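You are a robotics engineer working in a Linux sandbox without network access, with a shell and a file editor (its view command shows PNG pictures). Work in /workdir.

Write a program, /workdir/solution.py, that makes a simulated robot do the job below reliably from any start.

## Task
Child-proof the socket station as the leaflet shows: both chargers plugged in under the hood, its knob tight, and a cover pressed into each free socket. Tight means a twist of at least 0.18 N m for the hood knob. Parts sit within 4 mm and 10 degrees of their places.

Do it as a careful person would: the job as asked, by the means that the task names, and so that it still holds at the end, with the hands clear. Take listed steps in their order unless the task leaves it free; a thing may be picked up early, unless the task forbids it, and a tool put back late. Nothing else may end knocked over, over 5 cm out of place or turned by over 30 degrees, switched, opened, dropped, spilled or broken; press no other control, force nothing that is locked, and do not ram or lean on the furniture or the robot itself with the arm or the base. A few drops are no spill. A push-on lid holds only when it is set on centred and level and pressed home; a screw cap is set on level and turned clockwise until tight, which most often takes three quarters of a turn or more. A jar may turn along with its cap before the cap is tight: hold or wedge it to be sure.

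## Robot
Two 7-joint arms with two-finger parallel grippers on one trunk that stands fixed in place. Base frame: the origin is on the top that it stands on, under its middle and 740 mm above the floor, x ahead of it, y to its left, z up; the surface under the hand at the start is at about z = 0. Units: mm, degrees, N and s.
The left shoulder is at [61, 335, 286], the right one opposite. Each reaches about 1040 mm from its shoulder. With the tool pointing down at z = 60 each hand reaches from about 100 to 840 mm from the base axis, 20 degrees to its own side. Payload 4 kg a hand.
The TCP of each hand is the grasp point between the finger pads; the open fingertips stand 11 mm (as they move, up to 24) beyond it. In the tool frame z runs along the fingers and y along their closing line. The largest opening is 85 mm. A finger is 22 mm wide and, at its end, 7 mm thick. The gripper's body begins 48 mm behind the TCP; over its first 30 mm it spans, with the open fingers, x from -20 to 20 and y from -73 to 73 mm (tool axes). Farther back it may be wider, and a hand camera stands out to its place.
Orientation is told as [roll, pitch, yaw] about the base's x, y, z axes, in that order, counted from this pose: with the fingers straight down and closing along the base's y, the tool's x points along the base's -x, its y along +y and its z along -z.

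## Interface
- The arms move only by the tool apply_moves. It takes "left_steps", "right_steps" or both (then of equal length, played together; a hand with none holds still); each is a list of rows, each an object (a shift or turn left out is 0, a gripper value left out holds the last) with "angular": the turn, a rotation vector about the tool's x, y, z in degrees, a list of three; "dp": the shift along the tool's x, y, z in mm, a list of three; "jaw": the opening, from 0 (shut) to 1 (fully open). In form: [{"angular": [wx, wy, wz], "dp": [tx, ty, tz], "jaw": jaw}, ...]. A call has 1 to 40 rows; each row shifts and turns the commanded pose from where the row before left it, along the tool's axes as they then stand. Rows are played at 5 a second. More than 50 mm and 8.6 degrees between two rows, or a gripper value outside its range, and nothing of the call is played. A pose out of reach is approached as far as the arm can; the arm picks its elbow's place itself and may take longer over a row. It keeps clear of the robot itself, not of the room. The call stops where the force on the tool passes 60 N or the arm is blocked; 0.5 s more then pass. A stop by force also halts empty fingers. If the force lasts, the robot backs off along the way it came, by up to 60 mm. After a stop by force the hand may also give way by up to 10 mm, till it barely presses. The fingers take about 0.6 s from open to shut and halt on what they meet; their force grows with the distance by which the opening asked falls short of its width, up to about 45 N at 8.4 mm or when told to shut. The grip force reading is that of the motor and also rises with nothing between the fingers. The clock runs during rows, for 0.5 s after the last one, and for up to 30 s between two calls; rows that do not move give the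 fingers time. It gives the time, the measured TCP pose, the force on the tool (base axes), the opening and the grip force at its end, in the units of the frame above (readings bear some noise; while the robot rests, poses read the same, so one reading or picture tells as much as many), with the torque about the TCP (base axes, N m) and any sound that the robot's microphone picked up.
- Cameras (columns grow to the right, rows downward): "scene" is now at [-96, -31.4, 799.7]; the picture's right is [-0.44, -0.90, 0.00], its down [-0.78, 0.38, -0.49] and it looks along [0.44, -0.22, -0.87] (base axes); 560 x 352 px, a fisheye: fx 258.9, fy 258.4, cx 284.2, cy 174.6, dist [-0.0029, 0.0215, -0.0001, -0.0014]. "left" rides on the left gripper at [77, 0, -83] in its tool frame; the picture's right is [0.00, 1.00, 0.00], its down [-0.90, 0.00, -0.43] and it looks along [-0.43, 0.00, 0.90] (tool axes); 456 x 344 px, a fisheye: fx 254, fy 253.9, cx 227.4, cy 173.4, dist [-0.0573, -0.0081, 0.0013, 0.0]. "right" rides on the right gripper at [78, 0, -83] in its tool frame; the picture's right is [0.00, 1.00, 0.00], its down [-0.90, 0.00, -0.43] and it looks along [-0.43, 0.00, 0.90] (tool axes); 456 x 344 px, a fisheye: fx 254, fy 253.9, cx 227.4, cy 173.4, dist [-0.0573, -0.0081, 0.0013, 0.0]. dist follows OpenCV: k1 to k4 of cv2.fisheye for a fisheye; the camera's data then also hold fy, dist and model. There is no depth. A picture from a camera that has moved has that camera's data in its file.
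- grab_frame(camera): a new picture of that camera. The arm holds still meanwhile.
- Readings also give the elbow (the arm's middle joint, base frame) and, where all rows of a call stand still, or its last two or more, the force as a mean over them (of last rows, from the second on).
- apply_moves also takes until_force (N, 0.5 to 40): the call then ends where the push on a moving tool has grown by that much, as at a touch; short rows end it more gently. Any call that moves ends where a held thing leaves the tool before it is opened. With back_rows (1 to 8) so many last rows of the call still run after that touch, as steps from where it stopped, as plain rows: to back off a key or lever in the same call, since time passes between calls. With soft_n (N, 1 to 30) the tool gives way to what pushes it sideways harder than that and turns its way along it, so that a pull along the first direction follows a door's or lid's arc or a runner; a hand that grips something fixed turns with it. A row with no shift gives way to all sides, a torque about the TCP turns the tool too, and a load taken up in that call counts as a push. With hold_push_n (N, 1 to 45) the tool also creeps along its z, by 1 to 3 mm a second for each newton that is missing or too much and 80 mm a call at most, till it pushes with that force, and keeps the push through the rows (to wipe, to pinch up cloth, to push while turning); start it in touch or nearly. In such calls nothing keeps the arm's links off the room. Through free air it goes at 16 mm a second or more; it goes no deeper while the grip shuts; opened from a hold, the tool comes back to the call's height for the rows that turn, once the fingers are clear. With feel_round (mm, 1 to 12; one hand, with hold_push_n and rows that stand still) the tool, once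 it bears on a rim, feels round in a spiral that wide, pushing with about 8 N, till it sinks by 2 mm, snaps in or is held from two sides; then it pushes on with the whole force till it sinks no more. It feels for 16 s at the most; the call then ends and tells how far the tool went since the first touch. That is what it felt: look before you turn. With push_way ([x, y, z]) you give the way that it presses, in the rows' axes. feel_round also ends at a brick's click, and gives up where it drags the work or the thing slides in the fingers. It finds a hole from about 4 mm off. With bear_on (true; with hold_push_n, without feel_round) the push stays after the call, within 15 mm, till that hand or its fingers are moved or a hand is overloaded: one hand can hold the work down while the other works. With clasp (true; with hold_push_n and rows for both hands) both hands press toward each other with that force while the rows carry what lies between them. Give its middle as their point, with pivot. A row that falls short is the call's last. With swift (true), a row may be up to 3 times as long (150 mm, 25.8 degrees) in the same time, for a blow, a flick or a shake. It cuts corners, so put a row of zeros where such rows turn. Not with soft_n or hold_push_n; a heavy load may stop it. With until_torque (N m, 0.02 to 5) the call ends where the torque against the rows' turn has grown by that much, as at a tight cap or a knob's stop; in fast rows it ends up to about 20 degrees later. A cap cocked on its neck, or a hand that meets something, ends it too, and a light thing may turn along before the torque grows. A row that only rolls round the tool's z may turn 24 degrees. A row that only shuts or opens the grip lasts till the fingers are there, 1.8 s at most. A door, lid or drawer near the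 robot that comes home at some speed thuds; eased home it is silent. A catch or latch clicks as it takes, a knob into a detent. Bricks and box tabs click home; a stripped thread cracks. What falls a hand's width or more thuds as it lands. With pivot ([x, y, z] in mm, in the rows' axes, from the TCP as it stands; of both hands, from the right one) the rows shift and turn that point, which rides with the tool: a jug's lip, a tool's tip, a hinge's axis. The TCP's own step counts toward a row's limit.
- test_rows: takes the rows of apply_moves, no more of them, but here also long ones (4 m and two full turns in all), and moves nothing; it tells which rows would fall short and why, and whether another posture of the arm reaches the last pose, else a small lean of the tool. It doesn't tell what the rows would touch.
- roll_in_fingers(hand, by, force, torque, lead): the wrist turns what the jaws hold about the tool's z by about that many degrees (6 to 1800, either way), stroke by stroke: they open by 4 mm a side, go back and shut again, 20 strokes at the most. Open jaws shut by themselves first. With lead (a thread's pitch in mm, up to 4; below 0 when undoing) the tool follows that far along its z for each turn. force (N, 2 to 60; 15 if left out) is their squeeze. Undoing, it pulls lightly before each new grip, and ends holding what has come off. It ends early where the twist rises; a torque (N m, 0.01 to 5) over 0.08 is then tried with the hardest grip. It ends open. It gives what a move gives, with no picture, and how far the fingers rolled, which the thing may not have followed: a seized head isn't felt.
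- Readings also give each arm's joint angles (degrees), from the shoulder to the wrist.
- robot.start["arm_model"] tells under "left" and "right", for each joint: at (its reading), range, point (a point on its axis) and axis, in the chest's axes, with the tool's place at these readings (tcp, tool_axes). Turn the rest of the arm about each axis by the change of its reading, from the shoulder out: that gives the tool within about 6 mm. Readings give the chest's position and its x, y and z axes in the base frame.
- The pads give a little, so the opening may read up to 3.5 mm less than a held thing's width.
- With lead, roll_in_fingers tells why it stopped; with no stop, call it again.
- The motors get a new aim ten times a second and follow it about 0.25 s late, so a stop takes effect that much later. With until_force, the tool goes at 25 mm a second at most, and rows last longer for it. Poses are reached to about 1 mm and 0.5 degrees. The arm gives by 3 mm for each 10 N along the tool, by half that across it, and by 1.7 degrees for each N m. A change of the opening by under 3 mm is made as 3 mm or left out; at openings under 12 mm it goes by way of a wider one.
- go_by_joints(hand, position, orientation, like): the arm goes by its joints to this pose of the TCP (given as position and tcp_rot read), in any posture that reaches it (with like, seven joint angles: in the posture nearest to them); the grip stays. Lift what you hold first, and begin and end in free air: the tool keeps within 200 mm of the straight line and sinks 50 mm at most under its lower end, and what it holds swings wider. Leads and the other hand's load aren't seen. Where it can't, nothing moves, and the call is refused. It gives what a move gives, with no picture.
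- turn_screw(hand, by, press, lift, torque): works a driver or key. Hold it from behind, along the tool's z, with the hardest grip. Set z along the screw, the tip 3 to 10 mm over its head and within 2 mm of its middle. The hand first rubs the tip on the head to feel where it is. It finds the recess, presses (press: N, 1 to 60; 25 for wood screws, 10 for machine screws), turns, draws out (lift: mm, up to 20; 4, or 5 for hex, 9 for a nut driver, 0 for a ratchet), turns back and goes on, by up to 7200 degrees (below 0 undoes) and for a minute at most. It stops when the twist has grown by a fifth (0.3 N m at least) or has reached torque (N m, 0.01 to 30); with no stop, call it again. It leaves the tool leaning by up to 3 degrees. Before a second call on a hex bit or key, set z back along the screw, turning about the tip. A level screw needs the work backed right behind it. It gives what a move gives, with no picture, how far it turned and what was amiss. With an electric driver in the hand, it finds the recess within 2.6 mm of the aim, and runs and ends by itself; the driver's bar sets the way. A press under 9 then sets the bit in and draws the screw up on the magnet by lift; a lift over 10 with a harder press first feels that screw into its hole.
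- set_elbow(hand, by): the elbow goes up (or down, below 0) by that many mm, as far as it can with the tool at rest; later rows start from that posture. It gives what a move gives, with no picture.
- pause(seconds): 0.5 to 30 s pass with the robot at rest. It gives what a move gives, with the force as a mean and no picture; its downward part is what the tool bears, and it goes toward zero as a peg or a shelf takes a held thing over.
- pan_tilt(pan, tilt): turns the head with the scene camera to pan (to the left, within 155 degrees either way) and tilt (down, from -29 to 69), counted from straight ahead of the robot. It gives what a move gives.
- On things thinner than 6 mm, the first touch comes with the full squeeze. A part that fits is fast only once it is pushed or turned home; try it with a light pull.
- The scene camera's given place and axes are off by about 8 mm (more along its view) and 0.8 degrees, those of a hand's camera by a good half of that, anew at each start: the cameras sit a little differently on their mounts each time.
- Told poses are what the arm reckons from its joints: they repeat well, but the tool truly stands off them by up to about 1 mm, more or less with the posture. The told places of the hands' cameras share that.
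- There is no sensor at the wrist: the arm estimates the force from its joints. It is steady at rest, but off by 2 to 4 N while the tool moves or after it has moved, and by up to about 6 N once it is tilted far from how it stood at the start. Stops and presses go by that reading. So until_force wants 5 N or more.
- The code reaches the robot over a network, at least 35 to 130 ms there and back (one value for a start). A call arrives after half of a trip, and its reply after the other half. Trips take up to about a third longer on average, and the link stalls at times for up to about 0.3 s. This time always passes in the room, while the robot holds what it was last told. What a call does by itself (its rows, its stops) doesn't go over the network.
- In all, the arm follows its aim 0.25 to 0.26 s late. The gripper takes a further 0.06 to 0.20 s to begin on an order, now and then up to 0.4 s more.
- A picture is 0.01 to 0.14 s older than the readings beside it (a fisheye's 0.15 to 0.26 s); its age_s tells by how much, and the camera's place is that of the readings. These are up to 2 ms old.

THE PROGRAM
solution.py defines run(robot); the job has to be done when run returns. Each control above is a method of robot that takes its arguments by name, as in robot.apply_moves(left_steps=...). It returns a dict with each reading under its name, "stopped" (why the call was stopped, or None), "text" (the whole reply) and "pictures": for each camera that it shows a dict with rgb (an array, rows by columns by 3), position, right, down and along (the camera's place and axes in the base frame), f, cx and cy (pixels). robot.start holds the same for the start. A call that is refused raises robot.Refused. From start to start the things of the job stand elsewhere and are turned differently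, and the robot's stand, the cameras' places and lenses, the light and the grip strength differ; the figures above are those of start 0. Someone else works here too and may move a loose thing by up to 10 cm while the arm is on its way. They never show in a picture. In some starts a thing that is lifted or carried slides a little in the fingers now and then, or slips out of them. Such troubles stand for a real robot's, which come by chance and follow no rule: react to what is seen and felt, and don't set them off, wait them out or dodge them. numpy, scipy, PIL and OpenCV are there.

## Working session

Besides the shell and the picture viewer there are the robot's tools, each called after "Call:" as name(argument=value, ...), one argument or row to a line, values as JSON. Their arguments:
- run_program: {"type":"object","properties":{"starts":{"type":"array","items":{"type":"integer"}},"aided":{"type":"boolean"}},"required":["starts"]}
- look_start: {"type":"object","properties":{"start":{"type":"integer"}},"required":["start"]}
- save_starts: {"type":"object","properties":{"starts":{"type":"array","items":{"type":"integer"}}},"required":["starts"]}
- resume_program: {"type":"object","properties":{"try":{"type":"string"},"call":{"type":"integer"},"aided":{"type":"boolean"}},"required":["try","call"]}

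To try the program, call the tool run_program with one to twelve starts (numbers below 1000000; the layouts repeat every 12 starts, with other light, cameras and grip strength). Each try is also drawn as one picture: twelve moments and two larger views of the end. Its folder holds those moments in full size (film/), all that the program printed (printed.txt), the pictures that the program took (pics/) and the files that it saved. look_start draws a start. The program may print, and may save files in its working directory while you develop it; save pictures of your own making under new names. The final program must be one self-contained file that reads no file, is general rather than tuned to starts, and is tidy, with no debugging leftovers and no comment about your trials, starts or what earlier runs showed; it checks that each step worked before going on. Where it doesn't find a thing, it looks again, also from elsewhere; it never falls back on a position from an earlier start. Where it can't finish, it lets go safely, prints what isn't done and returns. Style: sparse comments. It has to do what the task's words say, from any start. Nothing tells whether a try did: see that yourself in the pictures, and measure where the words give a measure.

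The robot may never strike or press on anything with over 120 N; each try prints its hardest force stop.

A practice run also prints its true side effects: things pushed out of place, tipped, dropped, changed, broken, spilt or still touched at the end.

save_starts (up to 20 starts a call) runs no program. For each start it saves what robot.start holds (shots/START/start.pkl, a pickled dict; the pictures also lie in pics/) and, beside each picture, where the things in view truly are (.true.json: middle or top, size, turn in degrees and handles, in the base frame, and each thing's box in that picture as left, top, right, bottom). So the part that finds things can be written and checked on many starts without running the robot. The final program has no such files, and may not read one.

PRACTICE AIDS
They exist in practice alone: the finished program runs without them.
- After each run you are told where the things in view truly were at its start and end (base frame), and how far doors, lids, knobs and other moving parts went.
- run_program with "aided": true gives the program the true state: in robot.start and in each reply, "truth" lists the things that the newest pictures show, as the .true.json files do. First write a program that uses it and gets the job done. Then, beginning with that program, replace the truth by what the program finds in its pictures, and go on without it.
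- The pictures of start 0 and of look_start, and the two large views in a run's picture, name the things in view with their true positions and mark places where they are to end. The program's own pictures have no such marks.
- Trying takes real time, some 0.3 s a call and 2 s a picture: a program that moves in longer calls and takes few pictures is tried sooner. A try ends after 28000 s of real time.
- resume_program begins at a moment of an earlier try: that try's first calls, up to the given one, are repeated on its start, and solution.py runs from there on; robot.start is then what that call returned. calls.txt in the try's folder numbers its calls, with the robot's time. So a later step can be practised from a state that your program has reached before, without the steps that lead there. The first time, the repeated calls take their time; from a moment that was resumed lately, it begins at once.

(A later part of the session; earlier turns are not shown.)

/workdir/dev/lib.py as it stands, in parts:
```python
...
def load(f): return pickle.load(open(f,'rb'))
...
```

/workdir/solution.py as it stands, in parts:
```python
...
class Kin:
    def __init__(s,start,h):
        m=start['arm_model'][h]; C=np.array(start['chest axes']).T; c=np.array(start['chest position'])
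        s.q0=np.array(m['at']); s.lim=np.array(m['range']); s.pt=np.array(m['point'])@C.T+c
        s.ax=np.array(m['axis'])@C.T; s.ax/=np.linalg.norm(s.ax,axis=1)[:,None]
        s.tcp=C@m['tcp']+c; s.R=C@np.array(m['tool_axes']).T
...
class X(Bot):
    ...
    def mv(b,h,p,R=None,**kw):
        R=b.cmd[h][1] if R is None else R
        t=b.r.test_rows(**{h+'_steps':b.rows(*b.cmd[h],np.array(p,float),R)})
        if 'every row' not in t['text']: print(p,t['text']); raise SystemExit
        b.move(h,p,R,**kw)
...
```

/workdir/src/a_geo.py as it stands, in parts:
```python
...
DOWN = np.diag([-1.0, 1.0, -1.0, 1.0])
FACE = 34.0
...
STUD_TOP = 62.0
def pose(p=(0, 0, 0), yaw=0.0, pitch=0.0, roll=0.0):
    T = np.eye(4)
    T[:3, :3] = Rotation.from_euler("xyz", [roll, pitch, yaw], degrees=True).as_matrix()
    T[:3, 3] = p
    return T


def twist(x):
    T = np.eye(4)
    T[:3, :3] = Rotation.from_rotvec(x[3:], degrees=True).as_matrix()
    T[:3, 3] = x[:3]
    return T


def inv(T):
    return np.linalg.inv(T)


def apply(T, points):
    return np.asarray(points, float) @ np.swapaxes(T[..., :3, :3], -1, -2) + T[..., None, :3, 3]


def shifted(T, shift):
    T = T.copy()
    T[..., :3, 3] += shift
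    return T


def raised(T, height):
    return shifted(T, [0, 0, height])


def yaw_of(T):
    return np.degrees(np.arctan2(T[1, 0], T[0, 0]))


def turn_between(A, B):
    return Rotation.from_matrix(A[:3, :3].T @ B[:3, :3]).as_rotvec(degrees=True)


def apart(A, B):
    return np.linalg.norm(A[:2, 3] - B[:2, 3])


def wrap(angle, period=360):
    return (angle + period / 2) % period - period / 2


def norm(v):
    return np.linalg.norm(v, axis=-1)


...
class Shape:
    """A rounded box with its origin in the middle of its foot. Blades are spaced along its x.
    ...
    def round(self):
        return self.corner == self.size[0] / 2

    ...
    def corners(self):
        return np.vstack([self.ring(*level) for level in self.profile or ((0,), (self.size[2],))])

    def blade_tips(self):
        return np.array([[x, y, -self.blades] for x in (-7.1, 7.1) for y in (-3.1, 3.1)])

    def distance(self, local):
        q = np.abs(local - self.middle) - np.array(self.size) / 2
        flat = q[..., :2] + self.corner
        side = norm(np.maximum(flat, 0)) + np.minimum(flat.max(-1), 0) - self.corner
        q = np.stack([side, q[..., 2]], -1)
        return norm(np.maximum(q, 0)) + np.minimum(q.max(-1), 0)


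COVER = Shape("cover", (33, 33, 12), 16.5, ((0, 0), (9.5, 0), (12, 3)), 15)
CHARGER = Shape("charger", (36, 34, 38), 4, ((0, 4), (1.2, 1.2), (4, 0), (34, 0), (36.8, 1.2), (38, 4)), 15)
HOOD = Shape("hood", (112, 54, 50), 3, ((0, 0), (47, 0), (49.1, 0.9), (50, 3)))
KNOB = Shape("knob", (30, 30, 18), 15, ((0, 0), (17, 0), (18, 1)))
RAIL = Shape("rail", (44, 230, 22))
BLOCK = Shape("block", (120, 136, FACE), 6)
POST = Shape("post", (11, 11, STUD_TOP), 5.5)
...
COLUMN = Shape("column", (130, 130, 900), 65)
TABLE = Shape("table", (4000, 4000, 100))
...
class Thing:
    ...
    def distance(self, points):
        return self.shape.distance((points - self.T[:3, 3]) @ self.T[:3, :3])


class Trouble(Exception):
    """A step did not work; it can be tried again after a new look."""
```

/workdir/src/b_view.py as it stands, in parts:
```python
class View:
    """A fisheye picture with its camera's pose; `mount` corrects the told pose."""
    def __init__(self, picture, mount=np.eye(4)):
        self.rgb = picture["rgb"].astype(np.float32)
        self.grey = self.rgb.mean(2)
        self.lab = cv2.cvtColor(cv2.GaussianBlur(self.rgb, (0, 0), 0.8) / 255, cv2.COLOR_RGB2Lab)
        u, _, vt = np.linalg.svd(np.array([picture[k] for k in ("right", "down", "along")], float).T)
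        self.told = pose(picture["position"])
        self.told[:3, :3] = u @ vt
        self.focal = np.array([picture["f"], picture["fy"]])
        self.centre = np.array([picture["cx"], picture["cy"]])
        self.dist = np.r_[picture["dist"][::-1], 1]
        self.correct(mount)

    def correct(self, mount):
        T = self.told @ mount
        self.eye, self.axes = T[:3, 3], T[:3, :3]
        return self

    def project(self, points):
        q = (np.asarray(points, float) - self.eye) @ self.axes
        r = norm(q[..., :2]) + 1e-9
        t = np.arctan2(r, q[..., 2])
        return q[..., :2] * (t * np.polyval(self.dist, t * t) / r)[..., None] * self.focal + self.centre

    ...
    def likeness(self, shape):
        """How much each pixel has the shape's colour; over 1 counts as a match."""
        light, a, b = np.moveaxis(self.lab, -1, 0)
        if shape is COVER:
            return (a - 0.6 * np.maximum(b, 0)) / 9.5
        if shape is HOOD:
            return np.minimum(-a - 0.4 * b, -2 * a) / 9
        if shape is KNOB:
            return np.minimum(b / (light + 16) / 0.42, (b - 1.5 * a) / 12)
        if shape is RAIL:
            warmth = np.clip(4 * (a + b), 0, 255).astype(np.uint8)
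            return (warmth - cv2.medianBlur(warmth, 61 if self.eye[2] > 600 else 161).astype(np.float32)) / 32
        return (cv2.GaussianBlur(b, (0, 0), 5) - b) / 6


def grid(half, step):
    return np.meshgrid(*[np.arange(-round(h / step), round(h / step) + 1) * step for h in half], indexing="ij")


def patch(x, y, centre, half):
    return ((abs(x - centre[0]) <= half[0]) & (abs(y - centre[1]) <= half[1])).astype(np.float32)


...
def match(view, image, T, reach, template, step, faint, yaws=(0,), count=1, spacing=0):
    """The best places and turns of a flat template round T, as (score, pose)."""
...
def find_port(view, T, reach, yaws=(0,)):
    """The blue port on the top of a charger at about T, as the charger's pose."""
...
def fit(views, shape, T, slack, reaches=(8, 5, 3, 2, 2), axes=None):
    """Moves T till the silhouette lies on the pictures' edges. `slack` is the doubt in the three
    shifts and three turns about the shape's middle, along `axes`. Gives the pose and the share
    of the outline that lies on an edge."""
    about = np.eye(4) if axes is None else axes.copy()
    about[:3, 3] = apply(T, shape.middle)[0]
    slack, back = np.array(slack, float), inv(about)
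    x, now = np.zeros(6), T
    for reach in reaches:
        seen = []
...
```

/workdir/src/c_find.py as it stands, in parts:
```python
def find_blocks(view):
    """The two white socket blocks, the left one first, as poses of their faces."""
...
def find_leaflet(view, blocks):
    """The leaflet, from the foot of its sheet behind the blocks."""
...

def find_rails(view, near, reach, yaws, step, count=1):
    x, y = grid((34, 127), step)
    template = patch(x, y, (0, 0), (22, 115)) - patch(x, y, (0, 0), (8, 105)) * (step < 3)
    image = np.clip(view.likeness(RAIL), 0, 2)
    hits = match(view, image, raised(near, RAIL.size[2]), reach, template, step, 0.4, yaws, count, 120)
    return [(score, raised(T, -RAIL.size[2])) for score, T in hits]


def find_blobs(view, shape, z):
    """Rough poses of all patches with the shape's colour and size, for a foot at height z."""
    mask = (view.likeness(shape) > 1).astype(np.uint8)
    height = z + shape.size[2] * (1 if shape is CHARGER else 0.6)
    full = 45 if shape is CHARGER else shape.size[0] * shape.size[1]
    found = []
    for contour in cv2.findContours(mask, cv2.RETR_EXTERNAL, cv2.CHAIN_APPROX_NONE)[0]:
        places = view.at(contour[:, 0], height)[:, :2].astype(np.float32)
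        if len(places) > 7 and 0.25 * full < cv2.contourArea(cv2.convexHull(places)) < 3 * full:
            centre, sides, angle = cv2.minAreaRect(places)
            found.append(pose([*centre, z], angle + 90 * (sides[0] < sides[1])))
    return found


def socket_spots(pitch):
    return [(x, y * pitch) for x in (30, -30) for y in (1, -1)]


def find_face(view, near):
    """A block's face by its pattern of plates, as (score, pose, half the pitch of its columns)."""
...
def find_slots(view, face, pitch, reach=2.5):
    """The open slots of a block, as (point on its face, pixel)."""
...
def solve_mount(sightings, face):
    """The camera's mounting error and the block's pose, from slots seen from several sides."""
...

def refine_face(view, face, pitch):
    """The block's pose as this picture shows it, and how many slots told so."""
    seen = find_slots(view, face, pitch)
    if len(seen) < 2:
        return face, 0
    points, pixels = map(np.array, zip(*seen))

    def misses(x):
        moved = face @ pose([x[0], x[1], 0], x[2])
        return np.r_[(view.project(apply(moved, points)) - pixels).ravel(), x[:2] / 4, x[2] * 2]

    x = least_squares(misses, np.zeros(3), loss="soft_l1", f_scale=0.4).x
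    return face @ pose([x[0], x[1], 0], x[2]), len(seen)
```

```bash
cd /workdir; python3 - <<'E'
s=open('src/b_view.py').read()
s=s.replace('''            warmth = np.clip(4 * (a + b), 0, 255).astype(np.uint8)
            return (warmth - cv2.medianBlur(warmth, 61 if self.eye[2] > 600 else 161).astype(np.float32)) / 32''','''            warmth = np.clip(4 * (a + b), 0, 255).astype(np.uint8)
            return (warmth - cv2.medianBlur(warmth, 161).astype(np.float32)) / 32''')
open('src/b_view.py','w').write(s)
s=open('src/c_find.py').read()
i=s.index('def find_rails'); j=s.index('def find_blobs')
s=s[:i]+'''def find_rail(view, rider):
    """The rail under a part that seems to stand at pose `rider`."""
    x, y = grid((32, 125), 1.5)
    template = patch(x, y, (0, 0), (22, 115)) - patch(x, y, (0, 0), (8, 105))
    image = np.clip(view.likeness(RAIL), 0, 2) * (view.likeness(COVER) < 1)
    hits = match(view, image, rider, np.array([4.5, 105]), template, 1.5, 0.3, range(0, 180, 4))
    if hits:
        hits = match(view, image, hits[0][1], 6, template, 1.5, 0.3, np.arange(-4, 4.1, 0.5))
    print("   rail", hits and (round(hits[0][0], 2), hits[0][1][:2, 3], round(yaw_of(hits[0][1]), 1)))  #D
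    return raised(hits[0][1], -RAIL.size[2]) if hits and hits[0][0] > 0.3 else None


'''+s[j:]
open('src/c_find.py','w').write(s)
E
cat > src/d_arm.py <<'E'


def fingertip(opening):
    """How far the fingertips stand beyond the TCP."""
    return np.interp(opening, [0, 20, 33, 44, 54, 70, 85], [23.8, 24.3, 23.1, 22.1, 20.2, 16.1, 11.1])


def hand_spheres(opening):
    """The hand as spheres (x, y, z, radius) in the tool frame."""
    tip, half = fingertip(opening), opening / 2
    balls = []
    for side in (1, -1):
        balls += [(x, side * (half + 3.5), tip - back, 3.5) for x in (-7.5, 0, 7.5) for back in (3.5, 14, 25)]
        balls += [(0, side * (half + 10), tip - 42, 12), (0, side * (half + 13), -45, 20),
                  (0, side * 28, -70, 32), (77, side * 28, -92, 22)]
    balls += [(77, 0, -92, 22)] + [(0, 0, z, 48) for z in (-120, -170, -220, -270, -310)]
    return np.array(balls, float)


def beyond(value, limit, scale):
    return (np.maximum(value - limit, 0) / scale) ** 2


class Arm:
    """One arm: its geometry, and moves that keep track of the commanded pose."""

    def __init__(self, robot, name):
        self.robot, self.name, self.reply = robot, name, robot.start
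        model = robot.start["arm_model"][name]
        points = np.array(model["point"]) @ np.array(robot.start["chest axes"]) + robot.start["chest position"]
        self.shoulder = np.r_[points[0, :2], points[1, 2]]
        self.links = norm(np.diff(np.array(model["point"][1::2] + [model["tcp"]]), axis=0))
        self.sense = np.sign(model["axis"][0][2]) * np.array([1, 0, -1, 0, -1, 0, -1]) + [0, 1, 0, 1, 0, 1, 0]
        self.side = np.sign(self.shoulder[1])
        self.aim = self.measured
        self.mount = np.eye(4)
        self.faces = {}
        self.held = None
        self.parked = False

    def read(self, key):
        return self.reply[f"{self.name}_{key}"]

    @property
    def measured(self):
        return pose(self.read("position"), *self.read("tcp_rot")[::-1]) @ DOWN

    def joints_for(self, T):
        """Joint angles for tool poses with the elbow up; nan where out of reach."""
        upper, fore, hand = self.links
        wrist = T[..., :3, 3] - hand * T[..., :3, 2] - self.shoulder
        with np.errstate(invalid="ignore"):
            bend = np.arccos((norm(wrist) ** 2 - upper ** 2 - fore ** 2) / (2 * upper * fore))
        swing = np.arctan2(wrist[..., 1], wrist[..., 0])
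        lean = np.arctan2(norm(wrist[..., :2]), wrist[..., 2]) - np.arctan2(
            fore * np.sin(bend), upper + fore * np.cos(bend))
        forearm = Rotation.from_euler("ZY", np.stack([swing, np.nan_to_num(lean + bend)], -1)).as_matrix()
        M = np.swapaxes(forearm, -1, -2) @ T[..., :3, :3] * [-1, -1, 1]
        angles = [swing, lean, 0 * swing, bend, np.arctan2(M[..., 1, 2], M[..., 0, 2]),
                  np.arccos(np.clip(M[..., 2, 2], -1, 1)), np.arctan2(M[..., 2, 1], -M[..., 2, 0])]
        return np.degrees(np.stack(angles, -1)) * self.sense

    def pose_for(self, joints):
        q = np.asarray(joints) * self.sense
        T = pose(self.shoulder, q[0], q[1])
        for length, (turn, bend) in zip(self.links, (q[2:4], q[4:6], (q[6] + 180, 0))):
            T = T @ pose([0, 0, length], turn, bend)
        return T

    def strain(self, T):
        """A cost that grows toward the joints' limits and is infinite at them."""
        bend, roll, wrist, spin = np.moveaxis(abs(self.joints_for(T)[..., 3:]), -1, 0)
        cost = (beyond(bend, 130, 6) + beyond(-bend, -40, 10) + beyond(spin, 135, 15) + beyond(roll, 70, 25)
                + beyond(-wrist, -25, 8) + beyond(wrist, 100, 6))
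        fine = (bend > 14) & (bend < 143) & (spin < 165) & (roll < 150) & (wrist > 8) & (wrist < 113)
        return np.where(fine, cost, np.inf)

    def rows(self, T, step):
        shift, turn = T[:3, 3] - self.aim[:3, 3], turn_between(self.aim, T)
        count = int(np.ceil(max(norm(shift) / step, norm(turn) / 6, 1)))
        axes = [(self.aim @ twist(np.r_[0, 0, 0, turn * i / count]))[:3, :3] for i in range(count)]
        return [{"dp": (shift @ R / count).tolist(), "angular": (turn / count).tolist()} for R in axes]

    def play(self, rows, **options):
        self.reply = self.robot.apply_moves(**{f"{self.name}_steps": rows}, **options)
        return self.reply["stopped"]

    def reaches(self, T):
        return "every row" in self.robot.test_rows(**{f"{self.name}_steps": self.rows(T, 40)})["text"]

    def push(self, T, step, **options):
        """A straight move that may meet something. Tells whether it was stopped."""
        stopped = self.play(self.rows(T, step) + [{}], **options)
        self.aim = self.measured if stopped else T
        log(self, "push", T)  #D
        self.check_grip()
        return stopped

    def slide(self, T, step=25):
        """A straight move through free air."""
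        for _ in range(3):
            stopped = self.push(T, step)
            if not stopped and norm(self.measured[:3, 3] - T[:3, 3]) < 2:
                return
            self.aim = self.measured
            if stopped:
                break
        raise Trouble(f"the {self.name} hand did not get where it was sent")

    def swing(self, T):
        """A move by the joints."""
        angles = Rotation.from_matrix((T @ DOWN)[:3, :3]).as_euler("xyz", degrees=True)
        try:
            self.reply = self.robot.go_by_joints(hand=self.name, position=T[:3, 3].tolist(),
                                                 orientation=angles.tolist(), like=self.joints_for(T).tolist())
        except self.robot.Refused as why:
            raise Blocked(str(why)) from why
        arrived = not self.reply["stopped"] and norm(self.measured[:3, 3] - T[:3, 3]) < 5
        self.aim = T if arrived else self.measured
        log(self, "swing", T)  #D
        self.check_grip()
        if not arrived:
            raise Trouble(f"the {self.name} arm was stopped on its way")

    def jaw(self, opening):
        self.play([{"jaw": opening / 85}, {}])
        log(self, "jaw", self.aim)  #D

    def check_grip(self):
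        if self.held and ("left the tool" in self.reply["text"] or self.read("width") < 8):
            name, self.held = self.held.shape.name, None
            raise Trouble(f"the {name} slipped out of the fingers")

    def look(self):
        self.robot.pause(seconds=0.5)
        self.reply = self.robot.grab_frame(camera=self.name)
        log(self, "look", self.aim)  #D
        return View(self.reply["pictures"][self.name], self.mount)

    def spheres(self, opening=None):
        balls = hand_spheres(self.read("width") if opening is None else opening)
        if self.held:
            shape = self.held.shape
            points = apply(self.held.T, np.vstack([shape.corners()[::3], shape.blade_tips()]))
            balls = np.vstack([balls, np.c_[points, np.zeros(len(points))]])
        return balls

    def route(self, A, B, depth=2):
        """Poses to pass so that moves by the joints stay near the straight line from A to B."""
        middle = self.pose_for((self.joints_for(A) + self.joints_for(B)) / 2)
        stray = (A[:3, 3] + B[:3, 3]) / 2 - middle[:3, 3]
        via = shifted(middle, stray)
        if depth == 0 or norm(stray * [1, 1, 2]) < 30 or self.strain(via) > 8:
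            return [B]
        return self.route(A, via, depth - 1) + self.route(via, B, depth - 1)

    def sweep(self, stops):
        joints = self.joints_for(np.array(stops))
        return np.array([self.pose_for(q) for a, b in zip(joints, joints[1:]) for q in np.linspace(a, b, 20)])
E
cat >> src/a_geo.py <<'E'


class Blocked(Trouble):
    """The arm cannot take that pose."""
E
cat > src/e_job.py <<'E'


@dataclass(frozen=True)
class Grip:
    """How a part is taken: the pads' middle line crosses its axis at `level`, and their lowest
    corner stays `gap` over its foot."""
    width: float
    opening: float
    level: float
    gap: float
    turns: tuple


ANY_TURN = tuple(range(0, 360, 15))
GRIPS = {COVER: Grip(33, 45, 6, 1.9, ANY_TURN), CHARGER: Grip(34, 43, 24, 13, (0, 180)),
         HOOD: Grip(54, 70, 39, 30, (0, 180)), KNOB: Grip(30, 44, 10, 4.5, ANY_TURN)}
TILTS = (0, 6, -6, 12, -12, 18, -18, 24, -24)
KNOB_TORQUE = 0.28


def grips_on(shape):
    """All tool poses for taking a part, in the part's frame, with a cost for their tilt."""
    grip, poses, costs = GRIPS[shape], [], []
    for turn, tilt in itertools.product(grip.turns, TILTS):
        a, aside = np.radians(tilt), np.clip(tilt / 3, -5, 5) * (shape is COVER)
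        reach = (grip.level - grip.gap - 11 * abs(np.sin(a)) + aside * np.sin(a)) / np.cos(a)
        poses.append(pose([0, 0, grip.level], turn, tilt) @ pose([-aside, 0, fingertip(grip.width) - reach]) @ DOWN)
        costs.append((tilt / 8) ** 2)
    return np.array(poses), np.array(costs)


@dataclass(eq=False)
class Seat:
    """Where a part belongs, in the frame of a block's face."""
    shape: Shape
    block: int
    local: np.ndarray
    filled: bool = False


class Station:
    """What is known of the table, and the looking that keeps it up to date."""

    def __init__(self, robot):
        self.robot = robot
        self.arms = [Arm(robot, "left"), Arm(robot, "right")]
        self.fixed = [Thing(TABLE, pose([0, 0, -100])), Thing(COLUMN, pose())]
        self.fixed += [Thing(COLUMN, pose([*arm.shoulder[:2], 0])) for arm in self.arms]
        self.leaflet, self.head_error = None, np.zeros(3)
        self.faces, self.pitches = [], [0, 0]
        self.seats, self.loose, self.rails = [], [], []

    def place_of(self, seat, arm=None):
        return (arm.faces if arm else self.faces)[seat.block] @ seat.local

    def obstacles(self, skip=None):
        things = self.fixed + self.loose + self.rails + [Thing(BLOCK, raised(T, -FACE)) for T in self.faces]
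        things += [Thing(seat.shape, self.place_of(seat)) for seat in self.seats if seat.filled]
        return [thing for thing in things + [self.leaflet] if thing and thing is not skip]

    def gaps(self, poses, balls, skip=None):
        """The gap between the hand at each pose and each obstacle."""
        centres = apply(poses, balls[:, :3])
        return np.stack([(t.distance(centres) - balls[:, 3]).min(-1) for t in self.obstacles(skip)], -1)

    def effort(self, arm, poses, opening, rise=0, skip=None):
        """The cost of working at each pose and coming down to it from `rise` over it."""
        gaps = self.gaps(poses, hand_spheres(opening), skip)
        crowding = np.where(gaps.min(-1) > 0.5, beyond(-gaps, -12, 4).sum(-1), np.inf)
        return np.maximum(arm.strain(poses), arm.strain(raised(poses, rise))) + crowding

    def travel(self, arm, goal):
        """Up as far as is needed, across, and down to the goal."""
        self.make_way(arm)

        def lifted(T, level):
            options = [raised(T, h) for h in np.arange(max(level - T[2, 3], 0), 0, -20)]
            return next((U for U in options if np.isfinite(arm.strain(U))), T)

        best = None
        for level in (0, 130, 160, 190, 230, 280, 340):
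            first, last = lifted(arm.aim, level), lifted(goal, level)
            stops = [first] + arm.route(first, last)
            path = arm.sweep(stops)
            gaps = self.gaps(path, arm.spheres())
            spare = (gaps - np.minimum(np.minimum(gaps[0], gaps[-1]) - 4, 18)).min()
            if best is None or spare > best[0]:
                best = spare, stops
            if spare >= 0:
                break
        spare, stops = best
        if spare < -12:
            raise Blocked("there is no free way")
        if stops[0] is not arm.aim:
            arm.slide(stops[0], 35)
        for T in stops[1:]:
            arm.swing(T)
        if stops[-1] is not goal:
            arm.slide(goal, 35)

    def make_way(self, arm):
        for other in self.arms:
            if other is not arm:
                self.park(other)
        if arm.parked:
            arm.swing(self.ready(arm))
            arm.parked = False

    @staticmethod
    def ready(arm):
        return pose([290, 30 * arm.side, 300], 120 * arm.side) @ DOWN

    def park(self, arm):
        if arm.parked:
            return
        if arm.aim[2, 3] < 270:
            self.travel(arm, self.ready(arm))
        arm.swing(pose([430, 420 * arm.side, 500], 180) @ DOWN)
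        arm.parked = True

    def viewpoints(self, arm, point, distance, pitches=(0, 12, 25)):
        """Tool poses that have the point in the free part of the picture, with their cost."""
        sight = pose([-77, 0, 83], pitch=-20) @ pose([0, 0, -distance])
        poses = np.array([pose(point, yaw, pitch) @ pose(-sight[:3, 3]) @ DOWN
                          for yaw in ANY_TURN for pitch in pitches])
        return poses, self.effort(arm, poses, 85) + self.glare(poses)

    @staticmethod
    def glare(poses):
        """A cost for looking away from the robot, where tops mirror the light."""
        return np.maximum(-poses[..., 0, 0], 0) ** 2

    def look_from(self, arm, poses, costs):
        for i in np.argsort(costs)[:6]:
            if np.isfinite(costs[i]):
                try:
                    self.travel(arm, poses[i])
                    return arm.look()
                except Blocked:
                    continue
        raise Trouble("no place to look from is in reach")

    def look_at(self, point, distance=260, arms=None, pitches=(12, 25)):
        options = [(arm, *self.viewpoints(arm, point, distance, pitches)) for arm in arms or self.arms]
        arm, poses, costs = min(options, key=lambda o: o[2].min() + 2 * o[0].parked)
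        self.make_way(arm)
        if arm.read("width") < 80:
            arm.jaw(85)
        return self.look_from(arm, poses, costs)

    def scene(self, pan=0, tilt=62):
        for arm in sorted(self.arms, key=lambda arm: arm.parked):
            self.park(arm)
        self.robot.pan_tilt(pan=pan, tilt=tilt)
        self.robot.pause(seconds=0.5)
        view = View(self.robot.grab_frame(camera="scene")["pictures"]["scene"])
        view.eye = view.eye + self.head_error
        return view

    def in_area(self, view, T):
        """Whether a find lies between the arms and is no picture on the leaflet."""
        if not (-60 < T[0, 3] < 620 and abs(T[1, 3]) < 550):
            return False
        return not self.leaflet or self.leaflet.distance(np.linspace(view.eye, T[:3, 3], 200)).min() > 8

    def is_seated(self, shape, view, T):
        ray = apply(T, shape.middle)[0] - view.eye
        return any(norm(np.cross(ray / norm(ray), apply(self.place_of(s), shape.middle)[0] - view.eye)) < 22
                   for s in self.seats if s.filled and s.shape is shape)

    def blobs(self, view, shape):
        found = find_blobs(view, shape, RAIL.size[2] if shape.blades else 0)
        return [T for T in found if self.in_area(view, T) and not self.is_seated(shape, view, T)]

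    def find_station(self):
        """Finds the blocks, calibrates both hand cameras on their slots, and lays out the seats."""
        for pan, tilt in ((0, 62), (0, 48), (-20, 55), (20, 55)):
            view = self.scene(pan, tilt)
            rough = find_blocks(view)
            if rough:
                break
        else:
            raise Trouble("the socket station is not in sight")
        self.faces = list(rough)
        self.leaflet = find_leaflet(view, rough)
        self.loose = [Thing(shape, T) for shape in (COVER, HOOD, KNOB) for T in self.blobs(view, shape)]
        self.fixed += [Thing(Shape("unseen", (120, 136, STUD_TOP + 5)), T) for T in rough]
        for arm, block in zip(self.arms, (1, 0)):
            self.calibrate(arm, block)
            self.measure_block(arm, 1 - block)
        del self.fixed[-2:]
        self.head_error = np.mean([(T - U)[:3, 3] for T, U in zip(self.faces, rough)], 0)
        for thing in self.loose + [self.leaflet] * bool(self.leaflet):
            thing.T = shifted(thing.T, self.head_error)
        self.lay_out_seats()

    def lay_out_seats(self):
        main = int(np.argmax(self.pitches))
        outward = np.sign(apply(inv(self.faces[main]), self.faces[1 - main][:3, 3])[0, 1] * -1)
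        post = pose([0, outward * self.pitches[main], 0])
        self.fixed.append(Thing(POST, self.faces[main] @ post))
        for block, pitch in enumerate(self.pitches):
            for x, y in socket_spots(pitch):
                shape = CHARGER if block == main and y * outward > 0 else COVER
                self.seats.append(Seat(shape, block, pose([x, y, 0])))
        self.seats += [Seat(HOOD, main, post), Seat(KNOB, main, raised(post, HOOD.size[2]))]

    def calibrate(self, arm, block):
        poses, costs = self.viewpoints(arm, self.faces[block][:3, 3], 230, (0, 25))
        spins, tilted = arm.joints_for(poses)[:, 6], np.arange(len(poses)) % 2
        sightings, good = [], 0
        for i, spin in enumerate((-130, -65, 0, 65, 130, 95, 30, -30, -95)):
            view = self.look_from(arm, poses, costs + ((spins - spin) / 10) ** 2 + 50 * (tilted != i % 2))
            score, face, pitch = find_face(view, self.faces[block])
            slots = find_slots(view, face, pitch, 3.5) if score > 0.4 else []
            print("   face", round(score, 2), face[:2, 3], pitch, len(slots))  #D
            if len(slots) >= 5:
                self.faces[block], self.pitches[block], good = face, pitch, good + 1
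                sightings += [(view, *slot) for slot in slots]
            if good >= 5:
                mount, face, miss = solve_mount(sightings, self.faces[block])
                print("   mount", desc(mount), desc(face), miss)  #D
                if miss < 0.4:
                    arm.mount = mount
                    arm.faces[block] = self.faces[block] = face
                    return
        raise Trouble(f"the {arm.name} camera could not be checked on the sockets")

    def measure_block(self, arm, block):
        poses, costs = self.viewpoints(arm, self.faces[block][:3, 3], 220)
        for _ in range(4):
            view = self.look_from(arm, poses, costs)
            costs = costs + 20 * (norm(poses[:, :3, 0] - arm.aim[:3, 0]) < 0.7)
            score, face, pitch = find_face(view, self.faces[block])
            face[:3, :3] = face[:3, :3] if not self.pitches[block] else self.faces[block][:3, :3]
            face, count = refine_face(view, face, pitch, free=not self.pitches[block])
            print("   block", round(score, 2), desc(face), pitch, count)  #D
            if score > 0.4 and count >= 5:
                arm.faces[block] = face
                if not self.pitches[block]:
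                    self.faces[block] = face
                return
        raise Trouble("a socket block could not be measured")

    def stand(self, view, shape, T):
        """The exact pose of a part that stands upright at about T, if it does."""
        if shape is CHARGER:
            T = find_port(view, T, 5, range(-20, 21, 5))
            if T is None:
                return None
        T, support = fit([view], shape, T, (8, 8, 0, 0, 0, 0 if shape.round else 6),
                         (3, 2, 2) if shape is CHARGER else (8, 5, 3, 2, 2))
        print("   stand", shape.name, desc(T), round(support, 2), truth_of(shape, T))  #D
        return T if support > (0.4 if shape is CHARGER else 0.55) else None

    def rail_under(self, view, T):
        rail = find_rail(view, T)
        if rail is not None:
            self.rails = [r for r in self.rails if apart(r.T, rail) > 150] + [Thing(RAIL, rail)]
        return rail

    def take_stock(self, view):
        """Enters every loose part that a hand's picture shows well."""
        rail = None
        for shape in (COVER, CHARGER, HOOD, KNOB):
            for T in self.blobs(view, shape):
                T = self.stand(view, shape, T) if norm(T[:3, 3] - view.eye) < 380 else None
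                if T is None:
                    continue
                if shape.blades:
                    if rail is None or Thing(RAIL, rail).distance(T[:3, 3]) > 5:
                        rail = self.rail_under(view, T)
                    if rail is None:
                        continue
                    if shape.round:
                        T = pose(T[:3, 3], yaw_of(rail))
                self.loose = [t for t in self.loose if t.shape is not shape or shape.blades and apart(t.T, T) > 30]
                self.loose.append(Thing(shape, T))

    def survey(self, shape):
        """Looks the table over anew for the parts of this shape."""
        view = self.scene()
        hints = [Thing(s, T) for s in (COVER, HOOD, KNOB) for T in self.blobs(view, s)]
        self.loose = [t for t in self.loose if t.shape is CHARGER and shape is not CHARGER] + hints
        spots = [t.centre for t in hints if t.shape is (COVER if shape.blades else shape)]
        while spots:
            group = [p for p in spots if norm(p - spots[0]) < 190]
            spots = [p for p in spots if norm(p - spots[0]) >= 190]
            self.take_stock(self.look_at(np.mean(group, 0)))
        wanted = sum(seat.shape is shape and not seat.filled for seat in self.seats)
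        for y, x in itertools.product((250, -350, -50), (330, 170)):
            if sum(t.shape is shape for t in self.loose) >= wanted:
                break
            self.take_stock(self.look_at([x, y, 20], 300))
        print("   loose", [(t.shape.name, t.T[:2, 3].round().tolist()) for t in self.loose])  #D
E
cat > src/f_work.py <<'E'


class Job(Station):
    """Takes the parts one by one and fits them."""

    def options(self, arm, thing, seats):
        """For each seat, the cost of each grip on the thing with this arm."""
        grip = GRIPS[thing.shape]
        grips, tilt = grips_on(thing.shape)
        taking = thing.T @ grips
        cost = self.effort(arm, taking, grip.opening, 70, thing) + tilt + self.glare(taking)
        if thing.shape is KNOB:
            return [cost for _ in seats]
        return [cost + np.min([self.effort(arm, self.place_of(seat) @ pose(yaw=flip) @ grips, grip.opening, 60)
                               for flip in (0, 180)], 0) for seat in seats]

    def plan(self, shape):
        """The next part of this shape to take, its seat and the arm for it."""
        seats = [seat for seat in self.seats if seat.shape is shape and not seat.filled]
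        things = [thing for thing in self.loose if thing.shape is shape]
        if not things:
            raise Trouble(f"no loose {shape.name} is in sight")
        costs = np.array([[np.min(self.options(arm, t, seats), 1) for t in things] for arm in self.arms])
        costs = np.minimum(costs, 1000) + np.array([arm.parked for arm in self.arms])[:, None, None]
        pairs = zip(*linear_sum_assignment(costs.min(0)))
        i, k = min(pairs, key=lambda p: costs[:, p[0], p[1]].min() + 5 * self.arms[costs[:, p[0], p[1]].argmin()].parked)
        print("   plan", shape.name, things[i].T[:2, 3], self.place_of(seats[k])[:2, 3], costs[:, i, k])  #D
        if costs[:, i, k].min() >= 1000:
            raise Trouble(f"a {shape.name} is out of reach")
        return self.arms[costs[:, i, k].argmin()], things[i], seats[k]

    def relocate(self, view, thing):
        """Finds the thing again and tells how far it has moved."""
        before = thing.T
        self.loose.remove(thing)
        self.take_stock(view)
        near = [t for t in self.loose if t.shape is thing.shape and (not t.shape.blades or apart(t.T, before) < 30)]
        if not near:
            raise Trouble(f"the {thing.shape.name} is not where it was")
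        self.loose[self.loose.index(near[0])] = thing
        turn = wrap(yaw_of(near[0].T) - yaw_of(before), 180) * (thing.shape is not KNOB)
        thing.T = pose(near[0].T[:3, 3], yaw_of(before) + turn)
        return apart(before, thing.T) + abs(turn)

    def pick(self, arm, thing, seat):
        shape, grip = thing.shape, GRIPS[thing.shape]
        grips, barred = grips_on(shape)[0], 0
        self.make_way(arm)
        arm.jaw(grip.opening)
        for _ in range(10):
            costs = self.options(arm, thing, [seat])[0] + barred
            if not np.isfinite(costs.min()):
                break
            choice = grips[costs.argmin()]
            print("   grip", desc(choice @ DOWN), costs.min())  #D
            try:
                self.travel(arm, raised(thing.T @ choice, 70))
                if self.relocate(arm.look(), thing) > 10:
                    continue
                if not arm.reaches(thing.T @ choice):
                    raise Blocked("the grip is out of reach")
            except Blocked as why:
                print("   blocked", why)  #D
                barred = barred + np.where(norm(grips[:, :3, 0] - choice[:3, 0]) < 0.3, 30, 0)
                continue
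            if self.close_on(arm, thing, choice):
                return
        raise Trouble(f"the {shape.name} could not be taken")

    def close_on(self, arm, thing, choice):
        shape, grip = thing.shape, GRIPS[thing.shape]
        above = raised(thing.T @ choice, shape.size[2] - grip.gap + 12)
        arm.slide(above)
        touched = arm.push(thing.T @ choice, 5, until_force=10)
        T = None if touched else self.stand(arm.look(), shape, thing.T)
        if T is not None and apart(T, thing.T) < 3:
            T = self.between_pads(shape, inv(arm.measured) @ T)
            arm.jaw(0)
            if abs(arm.read("width") - grip.width) < 3:
                self.loose.remove(thing)
                arm.held = Thing(shape, T)
                arm.push(raised(arm.aim, 24), 6)
                arm.slide(raised(arm.aim, 36))
                return True
            arm.jaw(grip.opening)
        arm.slide(raised(above, 40))
        return False

    @staticmethod
    def between_pads(shape, T):
        """The part's pose in the tool frame once the pads have centred and squared it."""
        T = shifted(T, [0, -T[1, 3], 0])
        if not shape.round:
            up = T[:3, 2] * [1, 0, 1] / norm(T[:3, 2] * [1, 0, 1])
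            across = np.array([0, np.sign(T[1, 1]), 0])
            T[:3, :3] = np.c_[np.cross(across, up), across, up]
        return T

    def in_hand(self, arm, view):
        """Measures how the held part sits in the fingers."""
        held, tool = arm.held, arm.measured
        T, support = fit([view], held.shape, tool @ held.T, (3, 1, 1.5, 0, 1.5, 0), axes=tool)
        print("   in hand", desc(inv(held.T) @ inv(tool) @ T), round(support, 2), desc(T), truth_of(held.shape, T))  #D
        held.T = inv(tool) @ T

    def line_up(self, arm, seat, height):
        """Brings the held part over its seat and gives the tool's pose with the part seated."""
        def tool_pose(place, turn):
            return place @ pose(yaw=turn) @ inv(arm.held.T)

        place = self.place_of(seat, arm)
        turns = ANY_TURN if seat.shape is KNOB else (0, 180)
        poses = np.array([tool_pose(place, turn) for turn in turns])
        costs = self.effort(arm, poses, GRIPS[seat.shape].opening, height) + self.glare(poses)
        if not np.isfinite(costs.min()):
            raise Trouble(f"the {seat.shape.name} cannot be brought to its place as it is held")
        turn = turns[costs.argmin()]
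        self.travel(arm, raised(tool_pose(place, turn), height))
        view = arm.look()
        self.in_hand(arm, view)
        face, count = refine_face(view, arm.faces[seat.block], self.pitches[seat.block])
        print("   face", desc(inv(arm.faces[seat.block]) @ face), count)  #D
        return tool_pose(face @ seat.local, turn)

    @staticmethod
    def height_over(arm, home):
        return arm.measured[2, 3] - home[2, 3]

    def plug_in(self, arm, seat):
        blades = seat.shape.blades
        for _ in range(4):
            home = self.line_up(arm, seat, blades + (40 if seat.shape is COVER else 55))
            arm.slide(raised(home, blades + 6), 12)
            arm.push(raised(home, blades - 11), 2, until_force=14)
            if self.height_over(arm, home) < blades - 2.5:
                return self.press_home(arm, home)
            arm.slide(raised(home, blades + 20))
        raise Trouble(f"the {seat.shape.name}'s blades did not find the slots")

    def press_home(self, arm, home):
        for lead in (11, 15, 19, 22):
            stopped = arm.push(raised(home, -lead), 3)
            if stopped or "snap" in arm.reply["text"]:
                break
        arm.push(raised(home, self.height_over(arm, home)), 6)

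    def set_hood(self, arm, seat):
        for _ in range(4):
            home = self.line_up(arm, seat, STUD_TOP + 14)
            arm.slide(raised(home, STUD_TOP + 8), 12)
            arm.push(raised(home, -4), 4, until_force=9)
            if self.height_over(arm, home) < 2.5:
                return
            arm.slide(raised(home, STUD_TOP + 14))
        raise Trouble("the hood did not go down over the post")

    def screw_knob(self, arm, seat):
        stud = STUD_TOP - HOOD.size[2]
        home = self.line_up(arm, seat, stud + 25)
        arm.slide(raised(home, stud + 5), 8)
        arm.push(raised(home, 0), 1.5, until_force=7)
        print("   knob height", self.height_over(arm, home))  #D
        arm.held = None
        for _ in range(6):
            arm.reply = self.robot.roll_in_fingers(hand=arm.name, by=720, force=20, torque=KNOB_TORQUE, lead=1.0)
            arm.aim = arm.measured
            log(arm, "roll", home)  #D
            if "rose to the torque" in arm.reply["text"]:
                return
        raise Trouble("the knob did not get tight")

    def let_go(self, arm, shape):
        arm.held = None
        arm.jaw(GRIPS[shape].opening)
        arm.slide(raised(arm.aim, 60), 15)

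    def sits(self, view, seat, arm):
        place = self.place_of(seat, arm)
        T, support = fit([view], seat.shape, place, (2, 2, 4, 0, 0, 0 if seat.shape.round else 4))
        print("   sits", desc(inv(place) @ T), round(support, 2), truth_of(seat.shape, T))  #D
        return True

    def clear_knob(self, arm, thing):
        """Sets a knob that had to be taken aslant down where it can be taken from straight above."""
        spots = [pose([x, y, 0], yaw) @ inv(arm.held.T)
                 for x in range(130, 400, 20) for y in range(-100, 300, 20) for yaw in range(0, 360, 60)]
        spots = np.array(spots)
        centres = (spots @ arm.held.T)[:, :3, 3]
        room = np.min([t.distance(centres + [0, 0, 10]) for t in self.obstacles() if t.shape is not TABLE], 0)
        costs = self.effort(arm, spots, GRIPS[KNOB].opening, 70) + beyond(-room, -60, 5)
        goal = spots[(costs + norm(centres - thing.centre) / 200).argmin()]
        self.travel(arm, raised(goal, 60))
        arm.slide(raised(goal, 10))
        arm.push(raised(goal, -3), 2, until_force=6)
        thing.T = pose((arm.measured @ arm.held.T)[:3, 3] * [1, 1, 0])
        self.loose.append(thing)
        self.let_go(arm, KNOB)

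    def fit_one(self, shape):
        arm, thing, seat = self.plan(shape)
        self.pick(arm, thing, seat)
        if shape is KNOB and arm.held.T[2, 2] > -0.998:
            return self.clear_knob(arm, thing)
        {HOOD: self.set_hood, KNOB: self.screw_knob}.get(shape, self.plug_in)(arm, seat)
        self.let_go(arm, shape)
        seat.filled = self.sits(arm.look(), seat, arm)

    def work(self):
        self.find_station()
        self.survey(CHARGER)
        for shape in (CHARGER, COVER, HOOD, KNOB):
            setbacks = 0
            while any(seat.shape is shape and not seat.filled for seat in self.seats):
                try:
                    self.fit_one(shape)
                except Trouble as why:
                    print(f"Setback: {why}.")
                    setbacks += 1
                    if setbacks > 2 or any(arm.held for arm in self.arms):
                        raise
                    for arm in self.arms:
                        if not arm.parked:
                            arm.slide(raised(arm.aim, 40))
                    self.survey(shape)
        for arm in sorted(self.arms, key=lambda arm: arm.parked):
            self.park(arm)


def run(robot):
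    job = Job(robot)
    try:
        job.work()
        print("The station is child-proofed.")
    except (Trouble, robot.Refused) as why:
        print(f"Not finished: {why}.")
E
python3 - <<'E'
s=open('/workdir/src/c_find.py').read()
s=s.replace('def refine_face(view, face, pitch):','def refine_face(view, face, pitch, free=False):').replace('x[:2] / 4, x[2] * 2]','x[:2] / 4, x[2] * (0.1 if free else 2)]')
open('/workdir/src/c_find.py','w').write(s)
E
cat > src/z_debug.py <<'E'


np.set_printoptions(precision=2, suppress=True, linewidth=200)
STATE = {"truth": None, "n": 0, "pics": 0}


def desc(T):
    return np.r_[T[:3, 3], Rotation.from_matrix(T[:3, :3]).as_euler("xyz", degrees=True)].round(2)


def truth_of(shape, T):
    t = [t for t in STATE["truth"] or [] if shape.name in t["name"].split()[-1]]
    if not t:
        return ""
    c = apply(T, [0, 0, (shape.size[2] - shape.blades) / 2])[0]
    t = min(t, key=lambda t: norm(np.array(t["centre"]) - c))
    return f"| mine-true {(c - t['centre']).round(1)} yaw {t['yaw']} tilt {t['tilt']}"


def log(arm, tag, T):
    r = arm.reply
    extra = [l[:220] for l in r["text"].split("\n") if l and not l.startswith(("left_", "right_", "left joints", "right joints", "time", "chest", "head"))]
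    if tag == "look":
        print(f"#{STATE['n']} look {arm.name[0]} pic {STATE['pics']}")
        return
    print(f"#{STATE['n']} {r['time']:.0f}s {tag} {arm.name[0]}", desc(T @ DOWN).round(), "err", (arm.measured - T)[:3, 3].round(1), turn_between(T, arm.measured).round(1),
          "F", np.round(arm.read("contact_force")), "w", arm.read("width"), "q", np.round(arm.read("joint angles"))[[2, 3, 6]], *extra)


class Spy:
    def __init__(self, robot):
        self._r = robot

    def __getattr__(self, name):
        f = getattr(self._r, name)
        if name in ("start", "Refused"):
            return f

        def call(**kw):
            STATE["n"] += 1
            out = f(**kw)
            if name == "grab_frame":
                import pickle
                STATE["truth"] = out.get("truth")
                STATE["pics"] += 1
                job = STATE["job"]
                pickle.dump({"cam": kw["camera"], "pic": out["pictures"][kw["camera"]], "read": {k: v for k, v in out.items() if k != "pictures"},
                             "mount": {a.name: a.mount for a in job.arms}, "faces": {a.name: dict(a.faces) for a in job.arms},
                             "held": {a.name: (a.held.shape.name, a.held.T) for a in job.arms if a.held}}, open(f"p{STATE['pics']:03d}.pkl", "wb"))
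            return out
        return call


_run, _init = run, Job.__init__


def _spy_init(self, robot):
    STATE["job"] = self
    _init(self, robot)


Job.__init__ = _spy_init


def run(robot):
    STATE.update(truth=None, n=0, pics=0)
    _run(Spy(robot))
E
cat > build.sh <<'E'
#!/bin/sh
cd /workdir
if [ "$1" = final ]; then cat src/[a-y]_*.py | grep -v '  #D$' > solution.py; else cat src/*.py > solution.py; fi
python3 -c "import ast;ast.parse(open('/workdir/solution.py').read())"
E
chmod +x build.sh; ./build.sh
cat > dev/t5.py <<'E'
exec(open('/workdir/dev/lib.py').read())
class R: start=load('shots/1/start.pkl')
for h in('left','right'):
    a=Arm(R,h); print(a.shoulder,a.links,a.sense)
    print(desc(a.pose_for(a.read('joint angles'))@DOWN),desc(a.measured@DOWN))
    T=pose([300,-50,100],40,12,5)@DOWN; q=a.joints_for(T); print(q,desc(a.pose_for(q)@DOWN),a.strain(T),a.strain(Station.ready(a)),a.joints_for(Station.ready(a)),a.joints_for(pose([430,420*a.side,500],180)@DOWN))
for sh in GRIPS:
    g,c=grips_on(sh); w=GRIPS[sh].width
    for i in (0,3,7,8):
        tip=apply(g[i],[[-11,0,fingertip(w)],[11,0,fingertip(w)]]); print(sh.name,desc(g[i]@DOWN),tip[:,[0,2]].ravel())
j=Job(R); P,c=j.viewpoints(j.arms[1],[270,90,34],230,(0,25))
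d=load('runs/009_start1/cal90.pkl'); v=View(d['pic']); M=inv(tool(d['read'],'right'))@v.told
for T in P[:2]:
    v.told=T@M; v.correct(np.eye(4)); print(desc(T@DOWN),v.project([270,90,34]),norm(v.eye-[270,90,34]))
E
python3 dev/t5.py
```

```text
[ 59.93 330.18 285.8 ] [420.84 314.45 309.5 ] [-1.  1.  1.  1.  1.  1.  1.]
[437.99 166.99 352.53   0.02  -0.04  -0.02] [428.6 167.8 355.5   0.    0.    0. ]
[ 49.56  36.5   -0.    98.54 -15.36  51.19 101.28] [300. -50. 100.   5.  12.  40.] 0.0 0.0 [52.53 10.53 -0.   96.11  0.   73.36  7.47] [-13.64  11.93   0.    57.22   0.   110.86  13.64]
[  59.67 -329.82  285.8 ] [420.82 314.44 309.5 ] [ 1.  1. -1.  1. -1.  1. -1.]
[ 438.43 -161.92  297.9     0.09    0.03   -0.06] [ 429.6 -163.8  300.8    0.     0.     0. ]
[  44.39   32.41   -0.    107.19   -7.47   52.22 -179.73] [300. -50. 100.   5.  12.  40.] inf 0.0 [52.47 10.52 -0.   96.12 -0.   73.36  7.53] [-13.69  11.98   0.    57.14   0.   110.88  13.69]
cover [ 0.  0. 25.  0.  0.  0.] [ 11.    1.9 -11.    1.9]
cover [ 0.33  0.   26.78  0.   12.    0.  ] [  6.28   1.9  -15.23   6.47]
cover [ 4.09  0.   27.48  0.   24.    0.  ] [  4.74   1.9  -15.36  10.85]
cover [ -4.09   0.    27.48   0.   -24.     0.  ] [15.36 10.85 -4.74  1.9 ]
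charger [ 0.    0.   36.01  0.    0.    0.  ] [ 11.  13. -11.  13.]
charger [ 2.93  0.   37.79  0.   12.    0.  ] [  8.91  13.   -12.61  17.57]
charger [ 6.45  0.   38.49  0.   24.    0.  ] [  7.14  13.   -12.95  21.95]
charger [ -6.45   0.    38.49   0.   -24.     0.  ] [12.95 21.95 -7.14 13.  ]
hood [ 0.   0.  50.2  0.   0.   0. ] [ 11.  30. -11.  30.]
hood [ 2.77  0.   52.05  0.   12.    0.  ] [  9.33  30.   -12.19  34.57]
hood [ 6.2   0.   52.93  0.   24.    0.  ] [  8.03  30.   -12.06  38.95]
hood [ -6.2    0.    52.93   0.   -24.     0.  ] [12.06 38.95 -8.03 30.  ]
knob [ 0.    0.   27.88  0.    0.    0.  ] [ 11.    4.5 -11.    4.5]
knob [ 4.18  0.   29.65  0.   12.    0.  ] [ 10.08   4.5  -11.44   9.07]
knob [ 9.05  0.   30.33  0.   24.    0.  ] [  9.59   4.5  -10.51  13.45]
knob [ -9.05   0.    30.33   0.   -24.     0.  ] [10.51 13.45 -9.59  4.5 ]
[268.34  90.   167.13   0.     0.     0.  ] [227.16 148.39] 230.08846024339414
[324.75  90.   155.36   0.    25.     0.  ] [227.16 148.39] 230.08846024339417
```

```bash
cd /workdir; python3 - <<'E'
s=open('src/e_job.py').read()
s=s.replace('''        """Up as far as is needed, across, and down to the goal."""
        self.make_way(arm)

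''','''        self.make_way(arm)
        self.cross(arm, goal)

    def cross(self, arm, goal):
        """Up as far as is needed, across, and down to the goal."""
''')
s=s.replace('''        if arm.aim[2, 3] < 270:
            self.travel(arm, self.ready(arm))''','''        if arm.aim[2, 3] < 270:
            self.cross(arm, self.ready(arm))''')
open('src/e_job.py','w').write(s)
E
./build.sh
```

```text
(no output)
```

Call:
run_program(
  starts=[0],
  aided=true,
)

```text
start 0: the program crashed; ended at 30 s after 10 calls; force stops 0; side effects: none; picture: runs/011_start0/film.png
truly, at the start (base frame, mm): charger hood middle [371.0, 318.0, 25.0], turned -106.0 degrees; wall charger middle [343.0, 223.0, 34.0], turned -82.0 degrees; wall charger middle [287.0, 215.0, 34.0], turned -82.0 degrees; socket cover middle [232.0, 208.0, 21.0], turned -82.0 degrees; socket cover middle [176.0, 200.0, 21.0], turned -82.0 degrees; socket cover middle [306.0, -402.0, 21.0], turned -123.0 degrees; socket cover middle [259.0, -372.0, 21.0], turned -123.0 degrees; socket cover middle [212.0, -341.0, 21.0], turned -123.0 degrees; socket cover middle [165.0, -310.0, 21.0], turned -123.0 degrees; hood knob middle [77.0, 180.0, 9.0], turned 156.0 degrees; socket leaflet middle [557.0, -97.0, 133.0], turned -85.0 degrees; plug rail middle [260.0, 212.0, 11.0], turned -82.0 degrees; plug rail middle [236.0, -356.0, 11.0], turned -123.0 degrees
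truly, at the end (base frame, mm): charger hood middle [371.0, 318.0, 25.0], turned -106.0 degrees; wall charger middle [343.0, 223.0, 34.0], turned -82.0 degrees; wall charger middle [287.0, 215.0, 34.0], turned -82.0 degrees; socket cover middle [232.0, 208.0, 21.0], turned -82.0 degrees; socket cover middle [176.0, 200.0, 21.0], turned -82.0 degrees; socket cover middle [306.0, -402.0, 21.0], turned -123.0 degrees; socket cover middle [259.0, -372.0, 21.0], turned -123.0 degrees; socket cover middle [212.0, -341.0, 21.0], turned -123.0 degrees; socket cover middle [165.0, -310.0, 21.0], turned -123.0 degrees; hood knob middle [77.0, 180.0, 9.0], turned 156.0 degrees; plug rail middle [236.0, -356.0, 11.0], turned -123.0 degrees; socket leaflet middle [557.0, -97.0, 133.0], turned -85.0 degrees; plug rail middle [260.0, 212.0, 11.0], turned -82.0 degrees
#1 7s swing l [430. 420. 500.   0.   0. 180.] err [ 0.1  0.2 -0.6] [-0.   0.2  0.1] F [-0. -1. -1.] w 85.1 q [ 2. 58. 14.]
#2 14s swing r [ 430. -420.  500.    0.    0.  180.] err [-0.4  0.  -0.3] [ 0.2 -0.2 -0.2] F [ 1.  2. -1.] w 85.1 q [-2. 57. 14.]
#6 21s swing l [290.  30. 300.   0.   0. 120.] err [-0.4 -0.1  0.2] [ 0.1 -0.  -0. ] F [-1. -0.  0.] w 85.1 q [-2. 96.  7.]
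#7 25s swing l [282. -82. 234.   0.   0. 180.] err [ 0.5  0.2 -0.1] [ 0.  -0.1  0.1] F [ 0. -2.  1.] w 85.1 q [  1.  88. -61.]
#8 29s swing l [ 275. -194.  167.    0.    0. -120.] err [-0.1  0.4 -0.7] [ 0.2 -0.1  0.2] F [-0.  1.  0.] w 85.1 q [   1.   72. -127.]
#10 look l pic 2
   face 0.82 [ 264.64 -215.63] 30 8
Traceback (most recent call last):
  File "solution.py", line 1196, in run
    _run(Spy(robot))
    ~~~~^^^^^^^^^^^^
  File "solution.py", line 1126, in run
    job.work()
    ~~~~~~~~^^
  File "solution.py", line 1103, in work
    self.find_station()
    ~~~~~~~~~~~~~~~~~^^
  File "solution.py", line 788, in find_station
    self.calibrate(arm, block)
    ~~~~~~~~~~~~~~^^^^^^^^^^^^
  File "solution.py", line 812, in calibrate
    view = self.look_from(arm, poses, costs + ((spins - spin) / 10) ** 2 + 50 * (tilted != i % 2))
  File "solution.py", line 736, in look_from
    self.travel(arm, poses[i])
    ~~~~~~~~~~~^^^^^^^^^^^^^^^
  File "solution.py", line 671, in travel
    self.cross(arm, goal)
    ~~~~~~~~~~^^^^^^^^^^^
  File "solution.py", line 684, in cross
    gaps = self.gaps(path, arm.spheres())
                           ~~~~~~~~~~~^^
  File "solution.py", line 579, in spheres
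    balls = hand_spheres(self.read("width") if opening is None else opening)
                         ~~~~~~~~~^^^^^^^^^
  File "solution.py", line 480, in read
    return self.reply[f"{self.name}_{key}"]
           ~~~~~~~~~~^^^^^^^^^^^^^^^^^^^^^^
KeyError: 'left_width'
```

```bash
cd /workdir; python3 - <<'E'
s=open('src/d_arm.py').read()
s=s.replace('''        self.robot.pause(seconds=0.5)
        self.reply = self.robot.grab_frame(camera=self.name)
        log(self, "look", self.aim)  #D
        return View(self.reply["pictures"][self.name], self.mount)''','''        self.reply = self.robot.pause(seconds=0.5)
        self.check_grip()
        view = View(self.robot.grab_frame(camera=self.name)["pictures"][self.name], self.mount)
        log(self, "look", self.aim)  #D
        return view''')
open('src/d_arm.py','w').write(s)
s=open('src/z_debug.py').read()
s=s.replace('''"read": {k: v for k, v in out.items() if k != "pictures"},''','''"read": STATE["last"], "truth": out.get("truth"),''').replace('''            if name == "grab_frame":
''','''            if "left_position" in out:
                STATE["last"] = {k: v for k, v in out.items() if k != "pictures"}
            if name == "grab_frame":
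''')
open('src/z_debug.py','w').write(s)
E
./build.sh; wc -l src/*
```

```text
  138 src/a_geo.py
  192 src/b_view.py
  108 src/c_find.py
  160 src/d_arm.py
  297 src/e_job.py
  235 src/f_work.py
   69 src/z_debug.py
 1199 total
```

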